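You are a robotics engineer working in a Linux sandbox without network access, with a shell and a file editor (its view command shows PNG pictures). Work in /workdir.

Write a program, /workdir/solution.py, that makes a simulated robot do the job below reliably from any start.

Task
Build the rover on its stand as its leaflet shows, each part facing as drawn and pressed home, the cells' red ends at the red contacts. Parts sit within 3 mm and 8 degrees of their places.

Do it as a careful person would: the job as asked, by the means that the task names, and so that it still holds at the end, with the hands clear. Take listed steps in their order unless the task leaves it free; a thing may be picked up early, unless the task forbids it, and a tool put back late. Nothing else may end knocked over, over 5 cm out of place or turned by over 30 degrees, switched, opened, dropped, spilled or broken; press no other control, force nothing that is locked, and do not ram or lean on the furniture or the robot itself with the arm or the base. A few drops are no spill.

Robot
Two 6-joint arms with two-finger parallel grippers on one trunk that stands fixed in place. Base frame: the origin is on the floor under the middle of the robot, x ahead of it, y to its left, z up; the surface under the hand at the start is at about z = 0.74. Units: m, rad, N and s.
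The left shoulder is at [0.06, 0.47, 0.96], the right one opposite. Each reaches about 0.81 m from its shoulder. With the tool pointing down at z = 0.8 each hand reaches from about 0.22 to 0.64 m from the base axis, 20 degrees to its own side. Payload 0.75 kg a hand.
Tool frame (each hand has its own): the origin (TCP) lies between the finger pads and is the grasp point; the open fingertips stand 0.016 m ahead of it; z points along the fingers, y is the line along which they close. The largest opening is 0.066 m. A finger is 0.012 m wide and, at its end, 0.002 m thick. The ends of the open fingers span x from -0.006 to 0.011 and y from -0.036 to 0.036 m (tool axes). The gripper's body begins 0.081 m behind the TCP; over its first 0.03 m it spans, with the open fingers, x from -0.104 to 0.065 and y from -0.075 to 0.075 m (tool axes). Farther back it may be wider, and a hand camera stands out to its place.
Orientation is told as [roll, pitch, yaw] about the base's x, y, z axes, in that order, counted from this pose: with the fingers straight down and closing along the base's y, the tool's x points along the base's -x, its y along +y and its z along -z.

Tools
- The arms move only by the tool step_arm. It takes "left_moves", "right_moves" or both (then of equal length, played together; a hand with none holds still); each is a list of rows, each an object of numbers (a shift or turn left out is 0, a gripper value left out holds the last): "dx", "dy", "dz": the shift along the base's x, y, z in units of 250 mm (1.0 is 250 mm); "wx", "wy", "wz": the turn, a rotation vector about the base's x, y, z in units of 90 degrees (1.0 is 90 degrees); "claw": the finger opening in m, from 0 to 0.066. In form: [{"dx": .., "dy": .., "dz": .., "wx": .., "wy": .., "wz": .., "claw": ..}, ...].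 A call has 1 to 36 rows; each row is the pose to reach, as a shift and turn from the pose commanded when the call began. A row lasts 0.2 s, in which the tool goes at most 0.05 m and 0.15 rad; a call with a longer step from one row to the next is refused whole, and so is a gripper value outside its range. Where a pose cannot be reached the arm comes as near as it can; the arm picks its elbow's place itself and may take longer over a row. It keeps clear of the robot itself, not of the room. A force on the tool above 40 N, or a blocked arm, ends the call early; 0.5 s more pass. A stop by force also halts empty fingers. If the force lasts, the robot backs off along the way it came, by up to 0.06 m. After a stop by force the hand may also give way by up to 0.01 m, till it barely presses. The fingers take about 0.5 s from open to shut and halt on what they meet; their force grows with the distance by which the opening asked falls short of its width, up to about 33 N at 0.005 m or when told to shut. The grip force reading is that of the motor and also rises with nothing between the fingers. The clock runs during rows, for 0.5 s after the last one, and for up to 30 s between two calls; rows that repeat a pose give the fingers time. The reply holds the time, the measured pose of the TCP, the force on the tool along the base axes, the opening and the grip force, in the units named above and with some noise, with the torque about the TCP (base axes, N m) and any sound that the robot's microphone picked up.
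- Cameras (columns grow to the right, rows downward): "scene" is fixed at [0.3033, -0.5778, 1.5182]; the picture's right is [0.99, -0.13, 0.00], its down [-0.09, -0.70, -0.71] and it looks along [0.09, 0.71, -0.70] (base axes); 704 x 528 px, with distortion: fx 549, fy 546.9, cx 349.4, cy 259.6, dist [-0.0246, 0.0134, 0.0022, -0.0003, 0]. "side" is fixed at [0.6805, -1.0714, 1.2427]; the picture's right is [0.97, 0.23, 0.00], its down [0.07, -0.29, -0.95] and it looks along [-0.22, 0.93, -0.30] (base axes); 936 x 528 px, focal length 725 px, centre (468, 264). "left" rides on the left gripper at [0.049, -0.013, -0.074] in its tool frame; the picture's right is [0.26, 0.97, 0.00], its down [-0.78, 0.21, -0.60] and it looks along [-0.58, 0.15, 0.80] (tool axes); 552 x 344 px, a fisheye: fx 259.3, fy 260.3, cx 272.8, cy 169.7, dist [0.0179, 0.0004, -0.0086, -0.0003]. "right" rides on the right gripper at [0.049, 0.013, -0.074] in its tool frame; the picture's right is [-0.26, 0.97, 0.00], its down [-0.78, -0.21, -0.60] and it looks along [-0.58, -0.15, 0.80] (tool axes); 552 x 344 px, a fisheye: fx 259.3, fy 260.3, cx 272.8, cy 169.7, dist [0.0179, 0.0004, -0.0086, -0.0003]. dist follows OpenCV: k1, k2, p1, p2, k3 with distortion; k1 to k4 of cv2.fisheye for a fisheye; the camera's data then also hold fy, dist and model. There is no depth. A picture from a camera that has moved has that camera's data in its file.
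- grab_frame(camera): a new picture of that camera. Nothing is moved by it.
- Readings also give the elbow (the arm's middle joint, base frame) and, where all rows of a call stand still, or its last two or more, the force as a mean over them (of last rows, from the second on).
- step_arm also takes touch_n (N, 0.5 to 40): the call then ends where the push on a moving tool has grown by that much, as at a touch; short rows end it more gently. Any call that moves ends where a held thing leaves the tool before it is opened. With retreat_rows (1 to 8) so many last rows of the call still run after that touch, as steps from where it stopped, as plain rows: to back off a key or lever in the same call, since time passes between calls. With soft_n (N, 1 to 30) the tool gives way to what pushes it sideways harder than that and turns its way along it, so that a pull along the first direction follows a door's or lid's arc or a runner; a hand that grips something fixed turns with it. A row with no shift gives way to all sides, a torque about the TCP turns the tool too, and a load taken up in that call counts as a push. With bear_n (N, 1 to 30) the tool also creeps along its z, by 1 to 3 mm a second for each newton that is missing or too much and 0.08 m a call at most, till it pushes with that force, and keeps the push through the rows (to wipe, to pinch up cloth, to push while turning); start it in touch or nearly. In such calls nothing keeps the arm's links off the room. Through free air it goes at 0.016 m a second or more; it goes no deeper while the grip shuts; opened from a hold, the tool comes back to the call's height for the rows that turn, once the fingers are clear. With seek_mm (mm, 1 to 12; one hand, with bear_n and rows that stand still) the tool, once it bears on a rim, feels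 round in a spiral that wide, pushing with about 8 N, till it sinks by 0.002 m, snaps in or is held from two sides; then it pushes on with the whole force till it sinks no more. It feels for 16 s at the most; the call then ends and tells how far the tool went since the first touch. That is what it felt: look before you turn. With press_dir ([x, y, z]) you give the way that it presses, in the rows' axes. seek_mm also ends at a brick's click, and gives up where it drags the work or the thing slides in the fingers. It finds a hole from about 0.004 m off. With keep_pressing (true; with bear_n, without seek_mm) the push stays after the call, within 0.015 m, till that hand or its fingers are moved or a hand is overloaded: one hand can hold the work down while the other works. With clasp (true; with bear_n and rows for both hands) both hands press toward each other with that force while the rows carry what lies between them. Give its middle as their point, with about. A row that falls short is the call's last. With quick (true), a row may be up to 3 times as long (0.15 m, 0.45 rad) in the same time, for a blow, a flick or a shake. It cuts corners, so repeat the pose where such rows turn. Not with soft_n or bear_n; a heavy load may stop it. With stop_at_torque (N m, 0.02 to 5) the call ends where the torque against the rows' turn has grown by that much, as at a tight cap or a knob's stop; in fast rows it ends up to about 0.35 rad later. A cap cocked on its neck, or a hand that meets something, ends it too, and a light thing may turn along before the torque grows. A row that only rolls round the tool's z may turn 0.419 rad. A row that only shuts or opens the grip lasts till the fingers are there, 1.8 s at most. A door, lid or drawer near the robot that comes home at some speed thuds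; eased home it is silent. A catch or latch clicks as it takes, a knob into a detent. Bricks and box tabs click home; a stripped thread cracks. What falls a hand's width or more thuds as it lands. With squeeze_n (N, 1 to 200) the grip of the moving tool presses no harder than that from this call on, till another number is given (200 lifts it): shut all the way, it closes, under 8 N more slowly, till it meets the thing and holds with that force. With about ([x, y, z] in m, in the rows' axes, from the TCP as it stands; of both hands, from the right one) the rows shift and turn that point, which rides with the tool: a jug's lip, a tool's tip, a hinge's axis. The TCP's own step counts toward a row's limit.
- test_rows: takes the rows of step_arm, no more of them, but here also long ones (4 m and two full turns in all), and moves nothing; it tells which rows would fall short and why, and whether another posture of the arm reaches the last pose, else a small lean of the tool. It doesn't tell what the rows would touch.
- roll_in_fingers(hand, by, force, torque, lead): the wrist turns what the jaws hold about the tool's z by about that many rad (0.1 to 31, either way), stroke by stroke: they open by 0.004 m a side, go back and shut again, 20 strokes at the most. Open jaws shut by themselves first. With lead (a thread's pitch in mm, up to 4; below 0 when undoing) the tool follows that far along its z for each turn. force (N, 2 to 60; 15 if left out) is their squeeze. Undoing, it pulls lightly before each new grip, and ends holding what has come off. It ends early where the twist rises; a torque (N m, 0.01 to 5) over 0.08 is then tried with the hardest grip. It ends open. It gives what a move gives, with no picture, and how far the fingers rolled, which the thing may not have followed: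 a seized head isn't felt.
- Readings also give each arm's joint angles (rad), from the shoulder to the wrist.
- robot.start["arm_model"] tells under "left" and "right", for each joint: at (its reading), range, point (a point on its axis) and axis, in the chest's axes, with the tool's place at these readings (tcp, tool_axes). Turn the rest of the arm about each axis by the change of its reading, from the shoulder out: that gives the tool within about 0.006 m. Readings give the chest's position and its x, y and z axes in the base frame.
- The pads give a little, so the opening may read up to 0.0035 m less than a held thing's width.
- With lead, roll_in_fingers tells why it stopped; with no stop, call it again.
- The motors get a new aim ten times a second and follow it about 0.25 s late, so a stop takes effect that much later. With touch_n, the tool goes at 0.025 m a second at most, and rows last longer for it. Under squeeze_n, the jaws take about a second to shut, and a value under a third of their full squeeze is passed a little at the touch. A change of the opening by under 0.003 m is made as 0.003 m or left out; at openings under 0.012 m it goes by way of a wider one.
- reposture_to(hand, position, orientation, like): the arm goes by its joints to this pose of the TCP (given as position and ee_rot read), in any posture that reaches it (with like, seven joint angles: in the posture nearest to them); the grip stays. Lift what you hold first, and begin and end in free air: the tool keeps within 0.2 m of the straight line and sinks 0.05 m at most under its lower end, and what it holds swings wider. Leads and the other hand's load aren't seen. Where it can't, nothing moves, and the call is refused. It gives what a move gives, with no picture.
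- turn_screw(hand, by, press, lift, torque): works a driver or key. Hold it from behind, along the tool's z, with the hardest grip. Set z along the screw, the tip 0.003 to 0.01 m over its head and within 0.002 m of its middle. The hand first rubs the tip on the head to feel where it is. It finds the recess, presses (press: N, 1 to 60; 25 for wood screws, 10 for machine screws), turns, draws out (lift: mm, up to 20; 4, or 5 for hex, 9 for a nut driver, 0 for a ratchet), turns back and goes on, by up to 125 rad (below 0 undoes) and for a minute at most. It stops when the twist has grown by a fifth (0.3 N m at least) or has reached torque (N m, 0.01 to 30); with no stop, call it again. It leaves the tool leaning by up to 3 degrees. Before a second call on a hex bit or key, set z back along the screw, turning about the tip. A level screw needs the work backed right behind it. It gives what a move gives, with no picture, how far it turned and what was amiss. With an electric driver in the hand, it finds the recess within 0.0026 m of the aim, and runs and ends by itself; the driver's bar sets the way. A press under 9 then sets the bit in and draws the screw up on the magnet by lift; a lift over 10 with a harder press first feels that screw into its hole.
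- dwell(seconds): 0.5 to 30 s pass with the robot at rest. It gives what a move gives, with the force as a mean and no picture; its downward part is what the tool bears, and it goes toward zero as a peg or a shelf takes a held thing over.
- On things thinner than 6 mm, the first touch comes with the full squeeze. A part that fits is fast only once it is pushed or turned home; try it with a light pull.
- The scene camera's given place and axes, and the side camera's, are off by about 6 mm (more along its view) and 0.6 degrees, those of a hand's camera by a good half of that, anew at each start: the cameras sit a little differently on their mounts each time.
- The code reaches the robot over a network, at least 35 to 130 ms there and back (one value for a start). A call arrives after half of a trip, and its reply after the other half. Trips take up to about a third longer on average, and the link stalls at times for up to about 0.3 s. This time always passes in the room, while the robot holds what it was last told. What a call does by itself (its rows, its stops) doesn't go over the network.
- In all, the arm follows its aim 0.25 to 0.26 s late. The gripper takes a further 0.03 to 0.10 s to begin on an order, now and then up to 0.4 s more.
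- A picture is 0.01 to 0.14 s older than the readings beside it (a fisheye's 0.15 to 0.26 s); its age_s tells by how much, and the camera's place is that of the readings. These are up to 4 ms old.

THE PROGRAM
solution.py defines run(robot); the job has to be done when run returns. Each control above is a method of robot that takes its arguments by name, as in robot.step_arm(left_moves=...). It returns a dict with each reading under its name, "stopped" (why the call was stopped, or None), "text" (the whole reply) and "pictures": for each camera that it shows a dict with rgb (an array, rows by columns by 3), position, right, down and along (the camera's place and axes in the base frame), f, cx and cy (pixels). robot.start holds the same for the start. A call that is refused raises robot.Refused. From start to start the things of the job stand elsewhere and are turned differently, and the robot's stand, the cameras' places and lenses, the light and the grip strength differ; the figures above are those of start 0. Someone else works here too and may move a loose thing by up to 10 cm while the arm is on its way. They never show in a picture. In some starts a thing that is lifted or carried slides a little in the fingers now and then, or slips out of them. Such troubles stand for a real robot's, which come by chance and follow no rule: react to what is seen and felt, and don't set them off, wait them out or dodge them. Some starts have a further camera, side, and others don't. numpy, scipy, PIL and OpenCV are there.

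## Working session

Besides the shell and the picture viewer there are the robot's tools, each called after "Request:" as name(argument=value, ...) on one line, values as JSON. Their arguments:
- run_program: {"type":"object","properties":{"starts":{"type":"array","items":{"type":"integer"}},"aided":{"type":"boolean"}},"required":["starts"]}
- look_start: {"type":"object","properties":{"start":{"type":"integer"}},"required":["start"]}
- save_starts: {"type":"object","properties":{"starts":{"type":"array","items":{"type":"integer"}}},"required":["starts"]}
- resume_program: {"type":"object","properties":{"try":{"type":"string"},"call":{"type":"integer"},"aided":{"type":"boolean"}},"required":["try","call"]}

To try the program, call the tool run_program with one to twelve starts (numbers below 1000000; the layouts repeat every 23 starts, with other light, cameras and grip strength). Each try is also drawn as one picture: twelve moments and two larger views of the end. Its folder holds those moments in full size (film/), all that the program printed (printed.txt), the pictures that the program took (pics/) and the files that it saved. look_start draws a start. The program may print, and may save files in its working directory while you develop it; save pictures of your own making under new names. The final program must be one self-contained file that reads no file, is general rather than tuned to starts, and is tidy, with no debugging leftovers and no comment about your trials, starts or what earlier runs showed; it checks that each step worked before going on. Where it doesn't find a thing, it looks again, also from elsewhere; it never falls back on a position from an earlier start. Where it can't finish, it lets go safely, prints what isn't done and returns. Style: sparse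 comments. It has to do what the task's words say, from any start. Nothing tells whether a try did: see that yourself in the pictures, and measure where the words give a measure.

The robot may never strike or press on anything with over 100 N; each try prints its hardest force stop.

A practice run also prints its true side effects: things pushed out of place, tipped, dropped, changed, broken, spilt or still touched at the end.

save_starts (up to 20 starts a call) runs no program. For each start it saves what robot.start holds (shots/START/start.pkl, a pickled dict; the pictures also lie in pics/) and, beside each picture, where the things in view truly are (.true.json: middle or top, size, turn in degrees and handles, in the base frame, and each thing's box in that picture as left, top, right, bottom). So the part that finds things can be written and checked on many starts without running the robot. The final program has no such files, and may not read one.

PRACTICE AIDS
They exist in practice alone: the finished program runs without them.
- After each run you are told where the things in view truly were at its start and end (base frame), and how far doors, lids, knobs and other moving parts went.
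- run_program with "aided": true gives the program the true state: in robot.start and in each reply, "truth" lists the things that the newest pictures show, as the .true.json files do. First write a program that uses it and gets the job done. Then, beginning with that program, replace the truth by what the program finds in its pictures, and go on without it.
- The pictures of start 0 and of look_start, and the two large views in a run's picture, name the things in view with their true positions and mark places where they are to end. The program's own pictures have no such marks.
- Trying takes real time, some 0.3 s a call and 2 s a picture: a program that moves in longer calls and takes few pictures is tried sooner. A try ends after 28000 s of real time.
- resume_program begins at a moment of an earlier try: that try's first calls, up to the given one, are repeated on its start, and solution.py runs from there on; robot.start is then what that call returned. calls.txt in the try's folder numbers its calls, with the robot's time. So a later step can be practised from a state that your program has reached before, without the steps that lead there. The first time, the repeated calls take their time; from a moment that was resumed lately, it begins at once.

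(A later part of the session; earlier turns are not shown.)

View /workdir/runs/019_start25/film.png

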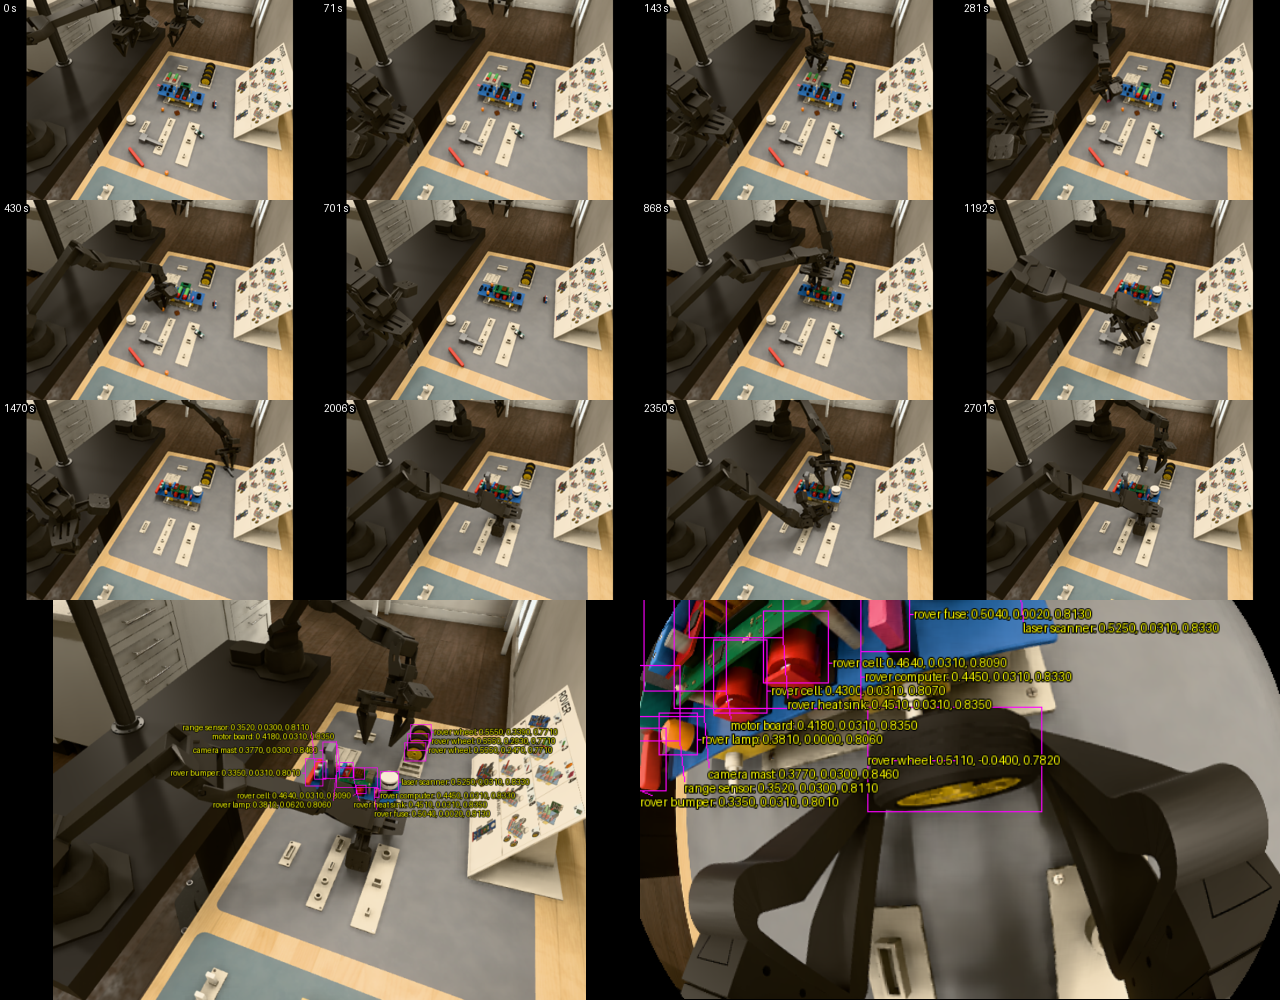

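```bash
cd /workdir && wc -l src/*.py t_dev.py build.py && cat src/j_build.py
```

```text
   262 src/a_geom.py
    21 src/a_zcolours.py
    77 src/b_kin.py
   178 src/c_models.py
   377 src/d_vis.py
   338 src/e_arm.py
   298 src/f_bench.py
   202 src/g_parts.py
   192 src/h_search.py
   272 src/i_plan.py
   486 src/j_build.py
    66 t_dev.py
     6 build.py
  2775 total


# ---------------------------------------------------------------- handling parts

class OutOfReach(Trouble):
    """No hand can get its fingers round a part."""


STEPS, SETBACKS, FAR, STICKS = 20, 9, 675, ("mast", "bumper")


class Handler(Finder):
    """Picks parts up, regrasps them and sets them down."""

    @staticmethod
    def held(part):
        return part.holder.tool @ part.grip

    @staticmethod
    def close_on(arm, part, seen, G, width, skew=(0, 0)):
        """From the standoff: moves the fingers round a part seen at this pose and shuts them; gives the grip."""
        T = skewed(seen @ G, skew)
        if not arm.glide(T @ pose((0, 0, -15)), 0.3) or arm.creep(T, PAD, T[:3, 2], 7) > 2.5:
            raise Trouble(f"the fingers can't get round the {part.name}")
        error = between(pose(PAD), inv(G) @ inv(seen) @ arm.tool @ pose(PAD)) * (1, 0, 1, 0, 1, 0)
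        arm.grip(0, 12 if part.kind.edgewise(G) else 200)
        dbg("closed", part.name, error[[0, 2]], "gap %.1f of %.1f" % (arm.gap, width), arm.reading("grasp_force"))
        if not max(0.9 * width - 2.5, 0.15) < arm.gap < width + 3.5:
            raise Trouble(f"the {part.name} isn't between the fingers")
        return inv(G @ nudged(pose(PAD), error) @ pose(-PAD))

    def let_go(self, arm, T):
        """Opens the fingers as far as there is room, leaving their part at pose T, and draws the hand back."""
        part, opening = arm.load, arm.gap + np.array([16, 12, 9, 6.0])
        arm.load = part.holder = None
        roomy = clearance(self.obstacles(part), *hand_at(np.array([arm.tool] * 4), opening, arm.side)) > 1
        part.T = T
        arm.grip(opening[roomy.argmax() if roomy.any() else -1])
        self.withdraw(arm)

    def withdraw(self, arm):
        tool = arm.tool
        ways = [STANDOFF * unit(k * EZ - tool[:3, 2]) for k in (0, 0.4, 1, 3)]
        rooms = [self.room(arm, np.array([arm.joints(shifted(tool, way * k)) for k in (0.25, 0.5, 1)])).min()
                 if np.isfinite(arm.strain(shifted(tool, way)[None])[1][0]) else -np.inf for way in ways]
        arm.glide(shifted(tool, ways[np.argmax(np.minimum(rooms, 1) - np.arange(4) * 0.3)]), 0.2)

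    def fetch(self, plan, lift=30 * EZ):
        """Picks a part up from where it was just examined."""
        part = plan.part
        seen, part.T = part.T, shifted(part.T, -self.sunk(part) * EZ)
        for cost, arm, G, width, skew in plan.picks()[:10]:
            self.park(self.other(arm))
            T, opening = skewed(part.T @ G, skew), width + OPEN + 0.3 * np.abs(skew).sum()
            route = self.route(arm, arm.joints(T @ BACK), opening)
            dbg("pick", part.name, arm.name, "cost %.1f" % cost, skew, width, G[:3, 2], apply(G, PAD), "sunk %.1f" % (seen - part.T)[2, 3], "" if route else "NO ROUTE")
            if route:
                break
        else:
            raise OutOfReach(f"the {part.name} can't be reached")
        try:
            if not arm.follow(route, claw=opening):
                raise Trouble("the arm was stopped on its way")
            seen, score = self.match(part, seen, [self.look(arm, part)], (2, 2, 1), (2, 2, 4))
            if score < FAINTEST:
                raise Trouble(f"the {part.name} isn't where it was seen")
            part.grip = self.close_on(arm, part, seen, G, width, skew)
        except Trouble:
            arm.shunned.append(T)
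            arm.grip(opening)
            self.withdraw(arm)
            raise
        arm.load, part.holder, part.width, part.likeness = part, arm, width, score
        arm.glide(shifted(arm.tool, lift), 0.2)
        try:
            self.check_grip(arm)
        except Missing:
            arm.shunned.append(T)
            raise

    def check_grip(self, arm, witness=None):
        """Looks at how the part sits in the fingers, with the other hand's camera too if that is the witness."""
        part = arm.load
        pictures = [self.look(hand, part) for hand in (witness, arm) if hand]
        pictures, tool = [p for p in pictures[:-1] if p.sighted] + pictures[-1:], arm.tool
        alone, T = len(pictures) == 1, tool @ part.grip
        seen, score = self.match(part, T, pictures, (2, 0.5, 1.5) if alone else 2.5, (2, 6, 2) if alone else (3, 6, 3), tool[:3, :3])
        if score < 0.6 * part.likeness or not alone:
            wider = self.match(part, T, pictures, (6, 1.5, 6), (6, 25, 6), tool[:3, :3])
            seen, score = wider if wider[1] > score + 0.1 else (seen, score)
        dbg("grip" if alone else "watch", part.name, "%.2f" % score, "gap %.1f" % arm.gap, ang(between(part.grip @ pose(part.kind.tip), inv(tool) @ seen @ pose(part.kind.tip))), "BLIND" * bool(witness and alone))
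        if arm.gap < 0.6 and (part.width > 3 or score < FAINTEST):
            part.T, self.jolted = T, True
            arm.load = part.holder = None
            raise Missing(part, "has slipped out")
        if score > 0.1:
            part.grip, part.likeness = inv(tool) @ seen, score if alone else part.likeness

    def carry(self, arm, T):
        """Brings the held part to a pose."""
        self.travel(arm, arm.joints(T @ inv(arm.load.grip)), pace=0.7)
        self.check_grip(arm)

    def hand_over(self, giver, T, G, width):
        part, taker = giver.load, self.other(giver)
        self.carry(giver, T)
        self.travel(taker, taker.joints(self.held(part) @ G @ BACK), width + OPEN)
        seen, score = self.match(part, self.held(part), [self.look(taker, part)], 2, 2)
        try:
            if score < FAINTEST:
                raise Trouble(f"the {taker.name} hand can't make out the {part.name}")
            grip = self.close_on(taker, part, seen, G, width)
        except Trouble:
            taker.grip(width + OPEN)
            taker.glide(taker.tool @ BACK, 0.3)
            raise
        giver.grip(part.width + OPEN)
        giver.load, taker.load = None, part
        part.holder, part.grip, part.width, part.likeness = taker, grip, width, score
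        giver.glide(giver.tool @ BACK, 0.2)
        giver.glide(giver.tool @ BACK)
        self.park(giver)
        self.check_grip(taker)

    def set_down(self, arm, T):
        part = arm.load
        self.carry(arm, shifted(T, 30 * EZ))
        arm.glide(shifted(T, 8 * EZ) @ inv(part.grip), 0.3)
        arm.creep(shifted(T, -1.5 * EZ) @ inv(part.grip), apply(part.grip, part.shape.middle), -EZ)
        self.let_go(arm, self.held(part))

    def put_aside(self, arm):
        plan = Plan(self, arm.load)
        self.park(self.other(arm))
        for flat in (True, False):
            costs, Ts = plan.lay_downs(arm, inv(arm.load.grip), arm.load.width, flat)
            if len(costs):
                return self.set_down(arm, Ts[costs.argmin()])
        raise Trouble(f"no place to leave the {arm.load.name}")

    def forward(self, plan, finish):
        """Finishes a plan with the grasp that holds the part, or has it grasped anew where that is the better way."""
        part = plan.part
        arm, G = part.holder, inv(part.grip)
        if arm.gap > part.width + 0.6 + self.leeway:
            self.put_aside(arm)
            raise Trouble(f"the {part.name} sat askew in the fingers")
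        direct = plan.ending(arm, G[None], np.array([part.width]), 1.5)[0]
        ways = [(direct.min(), finish, [plan.goals[direct.argmin()]])]
        if direct.min() > RELAY:
            for _ in range(3):
                ways += [(cost, self.hand_over, rest) for cost, *rest in plan.meetings(arm, G, part.width)[:1]]
                ways += [(cost, self.set_down, rest) for cost, *rest in plan.relays(arm, G, part.width)[:1]]
                if min(way[0] for way in ways) < np.inf:
                    break
                plan.sweep({arm: plan.grasps.costs for arm in self.arms})
        cost, action, arguments = min(ways, key=lambda way: way[0])
        dbg("next", part.name, arm.name, [(getattr(way[1], "__name__", "finish"), round(float(way[0]), 1)) for way in ways])
        if np.isinf(cost):
            return self.put_aside(arm)
        self.park(self.other(arm))
        return action(arm, *arguments)

    def persist(self, name, step, near=(0, 0, 0)):
        """Repeats a step on a loose part until it succeeds, with a little less room to spare after each setback."""
        setbacks, fumbles, shaken, reason = 0, 0, False, f"the {name} isn't in place"
        for arm in self.arms:
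            arm.shunned = []
        for _ in range(STEPS):
            spare, self.leeway = [part for part in self.parts if part.name == name and not part.seat], min(setbacks / 2, 2)
            part = min(spare, key=lambda part: -1 if part.holder else np.inf if part.T is None else length(part.middle - near))
            if part.T is None:
                self.search(spare)
                continue
            try:
                for arm in self.arms:
                    if arm.load and shaken:
                        self.check_grip(arm)
                    if arm.load and (arm.load is not part or fumbles > 1):
                        self.put_aside(arm)
                fumbles, shaken = fumbles if part.holder else 0, False
                if step(part):
                    return
            except Missing as trouble:
                dbg("!!", trouble)
                spot, trouble.part.T, reason = trouble.part.middle, None, trouble
                self.survey(spot)
            except Trouble as trouble:
                dbg("!!", trouble)
                setbacks, fumbles, shaken, reason = setbacks + 1, fumbles + 1, True, trouble
                if part.seat:
                    return
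                if setbacks == SETBACKS:
                    break
        raise Trouble(reason)

    # ------------------------------------------------------------ parts that lie too far away

    def stroke(self, arm, goal):
        """Feels for the mat with the end of the held part and draws it along just above."""
        (start, way), stick = goal, arm.load
        self.carry(arm, shifted(start, 35 * EZ))
        T, feet = start @ inv(stick.grip), apply(start, stick.kind.corners)
        foot = apply(inv(T), feet[feet[:, 2].argmin()])
        height = min(cast(self.bodies(), corner + EZ, -EZ[None])[0][0] - 1 for corner in feet)
        if not arm.glide(shifted(T, 10 * EZ), 0.3):
            raise Trouble("the arm was stopped on its way")
        arm.creep(shifted(T, -(height + 4) * EZ), foot, -EZ)
        arm.ease(foot, -EZ)
        T = shifted(arm.tool, (height + 1.5) * EZ)
        dbg("stroke", stick.name, arm.name, way, "height %.1f" % apply(arm.tool, foot)[2])
        drawn = arm.glide(T, 0.1) and arm.glide(shifted(T, way + STROKE_GAP * unit(way)), 0.12)
        arm.glide(shifted(arm.tool, 35 * EZ - 5 * unit(way)), 0.2)
        return way if drawn else way / 2

    def raking(self, part):
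        """The best plan for pushing a part toward the robot with a long one."""
        plans = [(DETOUR, None)]
        sticks = [other for other in self.parts if other.name in STICKS and other.T is not None and not other.seat and other is not part]
        for stick in [stick for stick in sticks if stick.holder] or sticks:
            with contextlib.suppress(Trouble):
                plan = Raking(self, stick, part)
                plans.append((0 if stick.holder else min((way[0] for way in plan.picks()), default=np.inf), plan))
        dbg("rake", part.name, part.middle, [(plan and plan.part.name, round(float(cost), 1)) for cost, plan in plans])
        plan = min(plans, key=lambda pair: pair[0])[1]
        if not plan:
            raise Trouble(f"the {part.name} can't be reached")
        return plan

    def rake(self, part):
        def stroke(arm, goal):
            part.T = shifted(part.T, self.stroke(arm, goal))
            return True

        def step(stick):
            if stick.holder:
                return self.forward(plan, stroke)
            self.examine(stick)
            self.fetch(plan)

        for _ in range(3):
            plan = self.raking(part)
            self.persist(plan.part.name, step)
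            self.examine(part)
            if self.remoteness(part.middle) < FAR:
                break

    def obtain(self, plan):
        """Picks a part up, or rakes it in where no hand gets to it."""
        try:
            self.fetch(plan)
        except OutOfReach:
            if self.remoteness(plan.part.middle) < FAR and self.leeway < 1.5:
                raise
            self.rake(plan.part)

    def bring_near(self, part):
        if part.holder:
            self.put_aside(part.holder)
        elif self.remoteness(part.middle) > FAR:
            self.examine(part)
            self.obtain(Plan(self, part))
        return not part.holder and self.remoteness(part.middle) <= FAR and not any(arm.load for arm in self.arms)


# ---------------------------------------------------------------- building

# Steps of push and of the rubbing force across it, in newtons.
FEELING = (6, 0), (7, 1.5), (7, 2.5), (7, 2.5), (8, 3.5)
PRESSING = (13, 0), (19, 0), (24, 0), (28, 0), (28, 2), (31, 0), (30, 3)
HOLDING, SLIT = 11, 1.0


class Builder(Handler):
    """Sets the parts in and presses them home."""

    def place(self, seat, like, height=0.0):
        return shifted(self.rover @ seat.T @ like, -height * seat.push)

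    def touch(self, arm, spots, costs, way, avoid=None):
        """Sets the fingertips on the best of these spots; gives the point of the tool that touches."""
        Ts, tips, costs = touches(arm, spots, costs, way, self.obstacles(), avoid)
        for T, tip, cost in zip(Ts[:40:4], tips[::4], costs[::4]):
            route = self.route(arm, arm.joints(shifted(T, -30 * way)), SLIT)
            if route and arm.follow(route, claw=SLIT):
                self.look(arm)
                dbg("touch", arm.name, apply(T, tip), T[:3, 2], "cost %.1f" % cost, "gap %.1f" % arm.gap)
                if arm.glide(shifted(T, -8 * way), 0.3):
                    arm.creep(shifted(T, 5 * way), tip, way, 5)
                    return tip
        raise Trouble(f"the {arm.name} hand finds no way to press")

    @staticmethod
    def lift_off(arm, point, way):
        """Takes the fingertips off again, opening them a little where they cling."""
        arm.ease(point, way)
        begin = arm.tool
        for claw in (None, 5):
            arm.glide(shifted(begin, -12 * unit(way + begin[:3, 2])), 0.15, claw)
            dbg("  lift", arm.name, "%.1f" % apart(begin, arm.tool)[0], "gap %.1f" % arm.gap)
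            if apart(begin, arm.tool)[0] > 6:
                break
        arm.glide(shifted(arm.tool, -20 * way), 0.2)

    def swept(self, arm, seat):
        """Spheres that fill the room which an arm takes as it works at a seat."""
        tools = [shifted(arm.tool, k * seat.push) for k in (-20, 0, seat.depth + 12)]
        centres, radii = self.bulk(arm, np.array([arm.joints(T) for T in tools]))
        return centres.reshape(-1, 3), np.tile(radii, len(tools))

    @contextlib.contextmanager
    def steadied(self, worker, seat):
        """Holds the chassis down with the other hand where a push could tip it; tells whether a push is safe."""
        arm, tip = self.other(worker), None
        if seat.overhangs:
            spots = apply(self.rover, np.c_[RESTS, np.full(len(RESTS), 200)])
            spots[:, 2] -= [cast(self.bodies(), spot + (0, 2, 0), -EZ[None])[0][0] for spot in spots]
            with contextlib.suppress(Trouble):
                tip = self.touch(arm, spots, (130 / (spots[:, 0] - STAND_END)) ** 2, -EZ, self.swept(worker, seat))
                for _ in range(2):
                    arm.bear(HOLDING, tip, -EZ)
            dbg("hold" if tip is not None else "no hold")
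        yield tip is not None or not seat.overhangs
        if tip is not None:
            self.lift_off(arm, tip, -EZ)

    def watch(self, arm, seat, eyes):
        """Looks at the held part from a second side too, another one than the last of these eyes."""
        part, helper = arm.load, self.other(arm)
        marks = apply(self.held(part), np.vstack([part.skin[:6], [part.kind.tip] * 3]))
        with contextlib.suppress(Trouble):
            self.go_to_view(helper, marks, 160 + part.shape.radius / 3, elevation=35, but=[part],
                            unlike=[(arm.tool @ arm.mount)[:3, 3]] + eyes[-1:], avoid=self.swept(arm, seat))
            eyes.append((helper.tool @ helper.mount)[:3, 3])
            dbg("  eyes", length(eyes[-1] - marks.mean(0)), np.degrees(np.arccos(unit(eyes[-1] - marks.mean(0)) @ unit((arm.tool @ arm.mount)[:3, 3] - marks.mean(0)))))
        self.check_grip(arm, helper)

    def line_up(self, arm, seat, like, eyes):
        """Holds the part just off its socket."""
        part = arm.load
        for again in (False, True, True):
            if not arm.glide(self.place(seat, like, seat.depth + 10) @ inv(part.grip), 0.2):
                raise Trouble("the arm was stopped on its way")
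            grip = part.grip
            if again:
                self.check_grip(arm, self.other(arm))
            else:
                self.watch(arm, seat, eyes)
            if (np.array(part.kind.gap(grip, part.grip)) < (2.5, 2.5 * DEG)).all():
                break
        if not arm.reaches(self.place(seat, like, -2) @ inv(part.grip)):
            arm.shunned.append(arm.tool)
            raise Trouble(f"the {part.name} doesn't reach its seat as it is held")

    def drive(self, arm, seat, goal, firmly):
        """Feels for the socket and, once the part stands in it, presses it in."""
        part, snaps, way = arm.load, self.link.snaps, seat.push
        point, target = apply(part.grip, part.kind.tip), apply(goal, part.kind.tip)

        def errors():
            error = target - apply(arm.tool, point)
            dbg("  feel", -error, "push %.1f" % arm.push(way), arm.force)
            return error @ way, error - (error @ way) * way

        arm.creep(goal @ inv(part.grip), point, way, seat.depth)
        left, aside = errors()
        for force, rub in FEELING:
            if left < seat.inside or length(aside) > 5 or self.link.snaps > snaps:
                break
            firmly &= arm.bear(force, point, way, rub, unit(aside) * np.clip(1.5 * length(aside) - 0.8, 0, 2.5))
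            left, aside = errors()
        if firmly and left < seat.inside + 1.4 and length(aside) < 3.5:
            self.press(arm, point, way, left, snaps)
        arm.ease(point, way)

    def press(self, arm, point, way, travel, snaps):
        """Pushes ever harder until a part has snapped home since that count, or gives way where it shouldn't."""
        begin, self.jolted = apply(arm.tool, point), True
        for force, rub in PRESSING:
            moved = apply(arm.tool, point) - begin
            if self.link.snaps > snaps or length(np.cross(moved, way)) > 5 or moved @ way > travel + 3 + 0.2 * arm.push(way):
                break
            if not arm.bear(force, point, way, rub):
                break
            dbg("  press", apply(arm.tool, point) - begin, "push %.1f" % arm.push(way), arm.force, self.link.snaps - snaps)

    def perched(self, part, seat, T):
        """Whether a part at pose T stands in its socket."""
        goal = self.place(seat, pose())
        error = apply(T, part.kind.tip) - apply(goal, part.kind.tip)
        return (part.kind.gap(T, goal)[1] < 8 * DEG and length(np.cross(error, seat.push)) < 2.2
                and -3 < -error @ seat.push < seat.inside + 0.5)

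    def settle(self, part, seat):
        part.seat, part.T = seat, self.place(seat, pose())

    def insert(self, seat, arm, like):
        """Sets the held part in its socket and lets go once it has snapped home or stands there safely."""
        part, snaps, eyes = arm.load, self.link.snaps, []
        part.pressed = 0
        self.carry(arm, self.place(seat, like, seat.depth + 25))
        for attempt in range(3):
            self.line_up(arm, seat, like, eyes)
            dbg("peck", part.name, attempt)
            astray = 0.5 * attempt * unit(np.cross(seat.push, RANDOM.normal(size=3)))
            with self.steadied(arm, seat) as safe:
                self.drive(arm, seat, shifted(self.place(seat, like), astray), safe)
            if self.link.snaps <= snaps:
                self.watch(arm, seat, eyes)
                dbg("unsnapped", part.name, ang(between(self.place(seat, like) @ pose(part.kind.tip), self.held(part) @ pose(part.kind.tip))))
            if self.link.snaps > snaps or self.perched(part, seat, self.held(part)):
                self.let_go(arm, self.held(part))
                if self.link.snaps > snaps:
                    self.settle(part, seat)
                self.look(arm)
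                dbg_after(self, arm, part, seat, like)
                return
            arm.glide(shifted(arm.tool, -(seat.depth + 5) * seat.push), 0.1)
        arm.shunned.append(self.place(seat, like) @ inv(part.grip))
        raise Trouble(f"the {part.name} doesn't go in")

    def press_home(self, part, seat):
        """Presses a part that stands in its socket home with the fingertips."""
        goal, snaps = self.place(seat, pose()), self.link.snaps
        height = (apply(goal, part.kind.tip) - apply(part.T, part.kind.tip)) @ seat.push
        spots, costs = apply(goal, seat.tops) - height * seat.push, np.zeros(len(seat.tops))
        arm = min(self.arms, key=lambda arm: touches(arm, spots, costs, seat.push, self.obstacles())[2].min(initial=99)
                  + unsteadiness(self.other(arm), seat))
        self.park(self.other(arm))
        tip = self.touch(arm, spots, costs, seat.push)
        arm.shunned.append(arm.tool)
        with self.steadied(arm, seat) as safe:
            if safe:
                self.press(arm, tip, seat.push, max(height, 0) + 1, snaps)
                part.pressed += 1
            arm.ease(tip, seat.push)
        self.lift_off(arm, tip, seat.push)
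        if self.link.snaps > snaps:
            self.settle(part, seat)
        self.look(arm)
        dbg("pressed home", part.name, bool(part.seat), "%.1f" % height)

    def advance(self, seat, part):
        """Takes a part one step toward its seat; True once it is home."""
        if part.holder:
            self.forward(Seating(self, part, seat), functools.partial(self.insert, seat))
            return bool(part.seat)
        self.examine(part)
        shift, turn = part.kind.gap(part.T, self.place(seat, pose()))
        dbg("lies", part.name, "%.1f %.1f" % (shift, turn / DEG), part.pressed)
        if not self.perched(part, seat, part.T):
            self.obtain(Seating(self, part, seat))
        elif part.pressed < 3:
            self.press_home(part, seat)
        elif shift < 2 and turn < 4 * DEG:
            self.settle(part, seat)
        else:
            self.fetch(Seating(self, part, seat), -(seat.depth + 12) * seat.push)
        return bool(part.seat)

    def fill(self, seat):
        if seat is SEATS[0] or seat.name == "bumper":
            # Only the bumper can rake the mast in, so the mast comes near while the bumper is still loose.
            with contextlib.suppress(Trouble):
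                self.persist("mast", self.bring_near)
        self.persist(seat.name, functools.partial(self.advance, seat), seat.T[:3, 3])

    def finish(self):
        """Lays down whatever is still held and takes the hands away."""
        for arm in sorted(self.arms, key=lambda arm: bool(arm.load)):
            with contextlib.suppress(Trouble):
                if arm.load:
                    self.put_aside(arm)
            with contextlib.suppress(Trouble):
                self.park(arm)


def run(robot):
    builder = Builder(robot, [Part(seat.name) for seat in SEATS])
    try:
        builder.survey(pictures=builder.set_up())
        for seat in SEATS:
            builder.fill(seat)
    except Trouble as trouble:
        print(f"Not finished: {trouble}. Not in place:", ", ".join(part.name for part in builder.parts if not part.seat))
    builder.finish()
```

```bash
cd /workdir && cat src/i_plan.py
```

```text
# ---------------------------------------------------------------- planning

HANDOVER, RELAY, DETOUR, SKEW = 6.0, 5.0, 25.0, 0.14
SKEWS = [(0, 0)], [(15, 0), (-15, 0), (0, 12), (0, -12)], [(a, b) for a in (-24, 0, 24) for b in (-18, 0, 18) if a or b]
OPEN, RELEASE, STANDOFF, STROKE_GAP, PLATE = 9.0, 4.0, 35.0, 9.0, 4.5
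BACK = pose((0, 0, -STANDOFF))


def hardship(arm, Ts, widths, opening, obstacles, also=(), slack=0.0):
    """How awkward and how tight each tool pose is; inf where it, or it shifted in these ways, can't be taken."""
    shape = Ts.shape[:-2]
    Ts, widths = Ts.reshape(-1, 4, 4), np.broadcast_to(widths, shape).ravel()
    index = np.flatnonzero(Ts[:, 2, 3] - 110 * Ts[:, 2, 2] > 25)
    cost, q = np.full(len(Ts), np.inf), np.zeros((len(Ts), 6))
    q[index], cost[index] = arm.strain(Ts[index])
    for shift in also:
        index = np.flatnonzero(np.isfinite(cost))
        cost[index] += 0.2 * arm.strain(poses(Ts[index, :3, 3] + shift, Ts[index, :3, :3]))[1]
    for T in arm.shunned:
        cost += 3 * np.exp(-(length(Ts[:, :3, 3] - T[:3, 3]) / 25) ** 2 - 2 * ((Ts[:, :3, :3] - T[:3, :3]) ** 2).sum((1, 2)))
    room = np.full(len(Ts), 5.0)
    for extra in (None, *{opening, 0}):
        index = np.flatnonzero(np.isfinite(cost) & (room > 0))
        for k in np.array_split(index, len(index) // 3000 + 1):
            spheres = arm.limb(q[k]) if extra is None else hand_at(Ts[k], widths[k] + extra, arm.side)
            room[k] = np.minimum(room[k], clearance(obstacles, *spheres, 5) + slack)
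    return (cost + tightness(room)).reshape(shape)


def skewed(Ts, skew):
    """Tool poses turned about their pads, by angles about the vertical and about the level line across the jaws."""
    R = about(2, np.full(Ts.shape[:-2], skew[0] * DEG))
    if skew[1]:
        across = unit(np.cross(Ts[..., :3, 1], EZ)).reshape(-1, 3)
        R = R @ Rotation.from_rotvec(across * skew[1] * DEG).as_matrix().reshape(R.shape)
    R = R @ Ts[..., :3, :3]
    return poses(Ts[..., :3, :3] @ PAD + Ts[..., :3, 3] - R @ PAD, R)


def touches(arm, spots, costs, way, obstacles, avoid=None):
    """Tool poses that press the shut fingertips on one of the spots, the points that touch and the costs; best first."""
    R = np.array([swing(EZ, d) for d in sphere_points(400) if d @ way > 0.4])[:, None] @ about(2, np.arange(12) * np.pi / 6)
    R = np.tile(R.reshape(-1, 3, 3), (len(spots), 1, 1))
    spots, costs = (np.repeat(x, len(R) // len(x), 0) for x in (spots, costs))
    tips = (1.8, 0, 16) + (4.9, 2.1, 0) * np.clip(6 * way @ R, -1, 1)
    Ts = poses(spots - (R @ tips[..., None])[..., 0], R)
    costs = costs + (np.arccos(np.clip(R[..., 2] @ way, -1, 1)) / (45 * DEG)) ** 2
    costs += hardship(arm, poses(Ts[:, :3, 3] - 3 * way, R), 0.0, 0, obstacles, [-30 * way, 25 * way])
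    some = np.flatnonzero(np.isfinite(costs))
    if avoid and len(some):
        room = np.minimum(*(sphere_gap(*spheres, *avoid) for spheres in (hand_at(Ts[some], 0.0, arm.side), arm.limb(arm.strain(Ts[some])[0]))))
        costs[some] += 3 * tightness((room - 15) / 25 + 0.2)
    some = np.argsort(costs)[:np.isfinite(costs).sum()]
    return Ts[some], tips[some], costs[some]


def unsteadiness(helper, seat):
    """What it costs that the arm which is to hold the chassis down stands far from the rests."""
    return seat.overhangs * np.clip((length(RESTS - helper.chain.shoulder[:2]).min() - 690) / 5, 0, 7)


class Plan:
    """What each grasp of a part costs each arm on the way to its goal, regrasps included.

    The goal is one of several poses of the part; in this plain plan, any place on the mat."""

    def __init__(self, bench, part):
        self.bench, self.part, self.kind, self.grasps, self.sweeps = bench, part, part.kind, part.kind.grasps, 0
        self.values = {arm: self.ending(arm, self.grasps.Ts, self.grasps.widths).min(1) for arm in bench.arms}

    def ending(self, arm, Gs, widths, slack=0.0):
        """The cost of bringing the part to each of its goals with each grasp."""
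        return np.minimum(lying_cost(self.kind, Gs, widths), RELAY)[:, None]

    def things(self, *but):
        return [body for body in self.bench.obstacles(self.part, *but) if body[0] is not BENCH]

    def worth(self, arm):
        return self.values[arm] + self.grasps.costs

    def takers(self, arm, G, width):
        """Grasps with which the other arm could take the part over: costs, indices and poses in the part's frame."""
        taker, grasps, symmetries = self.bench.other(arm), self.grasps, self.kind.symmetries
        index = grasps.best(self.worth(taker), 600 // len(symmetries))
        index = np.union1d(index, np.argsort(self.worth(taker))[:600 // len(symmetries)])
        Gs, index = (symmetries @ grasps.Ts[index, None]).reshape(-1, 4, 4), index.repeat(len(symmetries))
        facing = Gs[:, :3, 2] @ G[:3, 2]
        cost = HANDOVER + self.worth(taker)[index] + 1.5 * (1 + facing) ** 2
        keep = np.flatnonzero(np.isfinite(cost) & (facing < 0.3) & ~self.kind.edgewise(Gs))
        keep = keep[np.argsort(cost[keep])[:450]]
        mine, sizes = hand_at(np.array([G, G]), np.array([width - 2, width + RELEASE]), arm.side)
        room = sphere_gap(*hand_at(Gs[keep], grasps.widths[index[keep]] + OPEN / 2, taker.side), mine.reshape(-1, 3), np.tile(sizes, 2) + 2)
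        cost = cost[keep] + tightness(room / 3)
        order = np.argsort(cost)[:np.isfinite(cost).sum()]
        return cost[order], index[keep[order]], Gs[keep[order]]

    def lying_value(self):
        return RELAY + min((self.worth(arm) + self.grasps.laying).min() for arm in self.values)

    def sweep(self, favourites):
        """Allows for one more regrasp."""
        lying, updates = self.lying_value(), {}
        for arm, values in self.values.items():
            updates[arm] = np.minimum(values, lying + self.grasps.laying)
            spread = self.grasps.best(self.grasps.costs + self.grasps.laying, 24)
            for k in np.union1d(self.grasps.best(favourites[arm], 24), spread):
                if updates[arm][k] > HANDOVER + self.worth(self.bench.other(arm)).min():
                    updates[arm][k] = self.takers(arm, self.grasps.Ts[k], self.grasps.widths[k])[0].min(initial=updates[arm][k])
        self.values, self.sweeps = updates, self.sweeps + 1

    def reaching(self, arm, Ts, widths, opening):
        """What it costs to bring the open fingers from the standoff to each tool pose."""
        obstacles, widths = self.bench.obstacles(self.part), np.broadcast_to(widths, Ts.shape[:-2])
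        cost = hardship(arm, Ts, widths, opening, obstacles, [25 * EZ], self.bench.leeway)
        for share in (1, 0.4):
            ok = np.isfinite(cost)
            cost[ok] += 0.2 * hardship(arm, Ts[ok] @ pose(share * BACK[:3, 3]), widths[ok] + opening, 0, obstacles, (), self.bench.leeway)
        return cost

    def picking(self, arm, T, index, skew=(0, 0)):
        """What it costs to take the part from pose T with these grasps, in each of its like poses."""
        Ts = skewed(T @ self.kind.symmetries @ self.grasps.Ts[index, None], skew)
        cost = self.reaching(arm, Ts, self.grasps.widths[index, None], OPEN + 0.3 * np.abs(skew).sum())
        return cost + 1 + Ts[..., 2, 2] + SKEW * np.abs(skew) @ (1, 1.5)

    def hidden(self, arm, T):
        """The share of the part that the hand's camera can't see from the standoff of a tool pose."""
        eye = (T @ BACK @ arm.mount)[:3, 3]
        sight = apply(self.part.T, self.kind.skin) - eye
        return np.mean(cast(self.bench.bodies(self.part), eye, unit(sight))[0] < length(sight) - 3)

    def picks(self):
        """The ways to pick the part up, best first: cost, arm, grasp, its width and its skew."""
        everything, found = np.arange(len(self.grasps.Ts)), []
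        for skews in SKEWS:
            if min((cost.min() for *_, cost in found), default=np.inf) > 3:
                found += [(arm, skew, self.picking(arm, self.part.T, everything, skew)) for arm in self.values for skew in skews]
        favourites = {arm: np.min([cost.min(1) for other, _, cost in found if other is arm], 0) + self.grasps.costs for arm in self.values}
        least = min(favourites[arm].min() for arm in self.values) + min(self.worth(arm).min() for arm in self.values)
        while self.sweeps < 3 and min((favourites[arm] + self.values[arm]).min() for arm in self.values) > least + RELAY * (self.sweeps + 1) + 3 * self.sweeps:
            self.sweep(favourites)
        ways = []
        for arm, skew, cost in found:
            # A grasp with no known way onward still gets the part out to where it can be laid down.
            total = cost + np.minimum(self.worth(arm), self.grasps.costs + DETOUR)[:, None]
            for k in self.grasps.best(total.min(1), 12):
                for like in np.argsort(total[k])[:np.isfinite(total[k]).sum()][:7:3]:
                    ways.append((total[k, like], arm, self.kind.symmetries[like] @ self.grasps.Ts[k], self.grasps.widths[k], skew))
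        ways = [(cost + 8 * self.hidden(arm, skewed(self.part.T @ G, skew)) ** 2, arm, G, width, skew)
                for cost, arm, G, width, skew in sorted(ways, key=lambda way: way[0])[:60]]
        return sorted(ways, key=lambda way: way[0])

    def meetings(self, arm, G, width):
        """Poses of the part in the air at which the other arm can take it, with that arm's grasp; best first."""
        taker, obstacles, found = self.bench.other(arm), self.bench.obstacles(self.part), []
        costs, index, Gs = self.takers(arm, G, width)
        middle = (arm.chain.shoulder + taker.chain.shoulder) / 2 * (1, 1, 0)
        Ts = poses(middle + RANDOM.uniform((230, -200, 70), (380, 200, 260), (6000, 3)), Rotation.random(6000, random_state=RANDOM).as_matrix())
        Ts = Ts @ pose(-apply(G, PAD))
        own = arm.strain(Ts @ G)[1] + (Ts @ G)[:, 2, 3] / 200
        Ts, own = Ts[np.isfinite(own)], own[np.isfinite(own)]
        for k in np.sort(np.unique(self.grasps.family[index], return_index=True)[1])[:6]:
            wide = self.grasps.widths[index[k]]
            cost = costs[k] + own + taker.strain(Ts @ Gs[k])[1] + taker.strain(Ts @ Gs[k] @ BACK)[1]
            some = np.argsort(cost)[:min(60, np.isfinite(cost).sum())]
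            for hand, grasp, gap in ((arm, G, width), (taker, Gs[k], wide)):
                centres, radii = hand_at(Ts[some] @ grasp, gap + OPEN, hand.side)
                cost[some] += tightness(clearance(obstacles, centres, radii + 25) / 10) + hardship(hand, Ts[some] @ grasp @ BACK, gap, OPEN, obstacles)
            found += [(cost[j], Ts[j], Gs[k], wide) for j in some if np.isfinite(cost[j])]
        return sorted(found, key=lambda way: way[0])

    def lay_downs(self, arm, G, width, flat=True):
        """Costs of leaving the part on a free spot of the mat, on its safe side or on any, and these poses."""
        kind, spots = self.kind, RANDOM.uniform((-165, -360, 0), (250, 360, 0), (900, 3))
        spots = spots[clearance(self.things(), spots[:, None] + 5 * EZ, np.ones(1), 80) > self.part.shape.radius + 8]
        spots = spots[RANDOM.integers(len(spots), size=3000)]
        if flat:
            Ts = poses(spots, about(2, RANDOM.uniform(0, 2 * np.pi, len(spots)))) @ kind.lying
            Ts = Ts @ kind.symmetries[RANDOM.integers(len(kind.symmetries), size=len(Ts))]
        else:
            Ts = kind.laid(Rotation.random(len(spots), random_state=RANDOM).as_matrix(), spots)
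        lifts = RANDOM.choice((0, 2.5), len(Ts))
        cost = lifts / 2 + self.reaching(arm, poses(Ts[:, :3, 3] + np.outer(lifts, EZ), Ts[:, :3, :3]) @ G, width, OPEN)
        cost += np.maximum(np.abs(spots[:, :2] - (20, 0)) - (140, 290), 0).sum(1) / 30 + np.maximum(self.bench.remoteness(spots) - 570, 0) / 30
        cost += (not flat) * (Ts[:, 2, :3] @ kind.centre + Ts[:, 2, 3]) / 3
        return cost[np.isfinite(cost)][:300], Ts[np.isfinite(cost)][:300]

    def relays(self, arm, G, width):
        """Poses on the mat in which to leave the part for a better grasp, with their costs; best first."""
        cost, Ts = self.lay_downs(arm, G, width)
        onward = np.full(len(Ts), np.inf)
        for taker in self.values:
            index = self.grasps.best(self.worth(taker) + self.grasps.laying, 12)
            tools = Ts[:, None, None] @ self.kind.symmetries @ self.grasps.Ts[index, None]
            rough = taker.strain(tools)[1] + 2 * (1 + tools[..., 2, 2]) + np.where(tools[..., 2, 2] < -0.6, 0, np.inf)
            rough = (rough.min(2) + self.worth(taker)[index]).min(1, initial=np.inf)
            for j in np.argsort(cost + rough)[:min(12, np.isfinite(rough).sum())]:
                onward[j] = min(onward[j], (self.picking(taker, Ts[j], index).min(1) + self.worth(taker)[index]).min())
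        cost = RELAY + cost + onward
        return [(cost[j], Ts[j]) for j in np.argsort(cost)[:np.isfinite(cost).sum()]]


class Seating(Plan):
    """The goals are the part's like poses in its seat."""

    def __init__(self, bench, part, seat):
        self.seat, self.goals = seat, part.kind.symmetries
        super().__init__(bench, part)

    def ending(self, arm, Gs, widths, slack=0.0):
        seat, goal = self.seat, self.bench.rover @ self.seat.T
        Ts = goal @ self.goals @ Gs[:, None]
        reach = Ts[..., :3, :3] @ PAD + Ts[..., :3, 3] - apply(goal, self.kind.tip)
        moment, lean = np.cross(reach, seat.push), np.arccos(np.clip(Ts[..., :3, 2] @ seat.push, -1, 1))
        cost = (0.1 * np.abs((moment * Ts[..., :3, 1]).sum(-1)) + 0.04 * length(moment) + (lean / (48 * DEG)) ** 2
                + 0.03 * np.maximum(np.abs(reach @ seat.push) - 30, 0) + unsteadiness(self.bench.other(arm), seat))
        shifts = [-(seat.depth + 25) * seat.push, (10 - 15 * seat.push[2]) * seat.push]
        return cost + hardship(arm, Ts, widths[:, None], RELEASE, self.bench.obstacles(self.part), shifts, slack + self.bench.leeway / 2)


class Raking(Plan):
    """The goals are strokes in which a long part, stood on end, pushes another one to where it is easier to take."""

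    def __init__(self, bench, stick, part):
        self.bench, self.part, self.goals, self.costs = bench, stick, [], []
        things = self.things(part)
        ways = [distance * rot(angle * DEG * EZ)[:, 0] for angle in range(0, 360, 15) for distance in (40, 70, 100, 130)]
        for cost, way in sorted(((self.pushing(part, things, way), way) for way in ways), key=lambda pair: pair[0]):
            if cost < np.inf and len(self.goals) < 80 and all(length(way - other) > 40 for _, other in self.goals):
                for extra, T in self.stances(part, things, way):
                    self.goals.append((T, way))
                    self.costs.append(cost + extra)
        if not self.goals:
            raise Trouble(f"the {part.name} can't be raked in")
        super().__init__(bench, stick)

    def pushing(self, part, things, way):
        """What it costs to have a part pushed this way: less where it ends near the robot and far from other things."""
        skin, end = apply(part.T, part.skin) - self.bench.sunk(part) * EZ, part.middle + way
        shifts = [way + 45 * EZ] + [share * way + 2.5 * EZ for share in np.linspace(1, 15 / length(way), 10)]
        room, remoteness = clearance(things, skin + np.array(shifts)[:, None], np.ones(len(skin)), 40), self.bench.remoteness(end)
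        if room.min() < 0 or (np.abs(end[:2] - (50, 0)) > (220, 390)).any() or remoteness > max(self.bench.remoteness(part.middle) - 15, 620):
            return np.inf
        return max(remoteness - 600, 0) / 12 + 60 / (room[:2].min() + 5) + length(way) / 100

    def stances(self, part, things, way):
        """Costs and poses of the stick behind a part from which it is free to go that way."""
        shape, heading = self.part.shape, swing(EX, unit(way + 0.01 * EY))
        skin, centre = apply(part.T, part.skin) - self.bench.sunk(part) * EZ, apply(part.T, part.kind.centre) * (1, 1, 0)
        behind, axis = ((centre - skin) @ unit(way)).max() + STROKE_GAP, np.eye(3)[shape.half.argmax()]
        path = np.linspace(0, 1, 10)[:, None, None] * (way + STROKE_GAP * unit(way)) + 4 * EZ
        for foot, spin, tilt in itertools.product((-axis, axis), range(4), (0, 25)):
            R = rot(-tilt * DEG * EY) @ heading @ rot(spin * np.pi / 2 * EZ) @ swing(foot, -EZ)
            points = shape.points @ R.T
            sole = points[points[:, 2] < points[:, 2].min() + 8] @ heading
            toe = heading @ (sole[:, 0].max() + behind, (sole[:, 1].min() + sole[:, 1].max()) / 2, sole[:, 2].min())
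            for floor in (0, PLATE)[:1 + (skin[:, 2].max() > 2 * PLATE + 1)]:
                T = pose(centre + floor * EZ - toe, R)
                if clearance(things, apply(T, self.part.skin) + path, np.ones(len(self.part.skin)), 8).min() > 3:
                    yield 15 / np.ptp(sole[:, 1]) + tilt / 25 + floor / 3, T
                    break

    def ending(self, arm, Gs, widths, slack=0.0):
        starts, ways = map(np.array, zip(*self.goals))
        cost = np.tile(self.costs, (len(Gs), 1))
        for share in (0, 1.1, 0.5):
            g, k = np.nonzero(np.isfinite(cost))
            Ts = poses(starts[k, :3, 3] + share * ways[k], starts[k, :3, :3]) @ Gs[g]
            cost[g, k] += hardship(arm, Ts, widths[g], 0, self.bench.obstacles(self.part), [35 * EZ], slack - 3) / 2
        return cost
```

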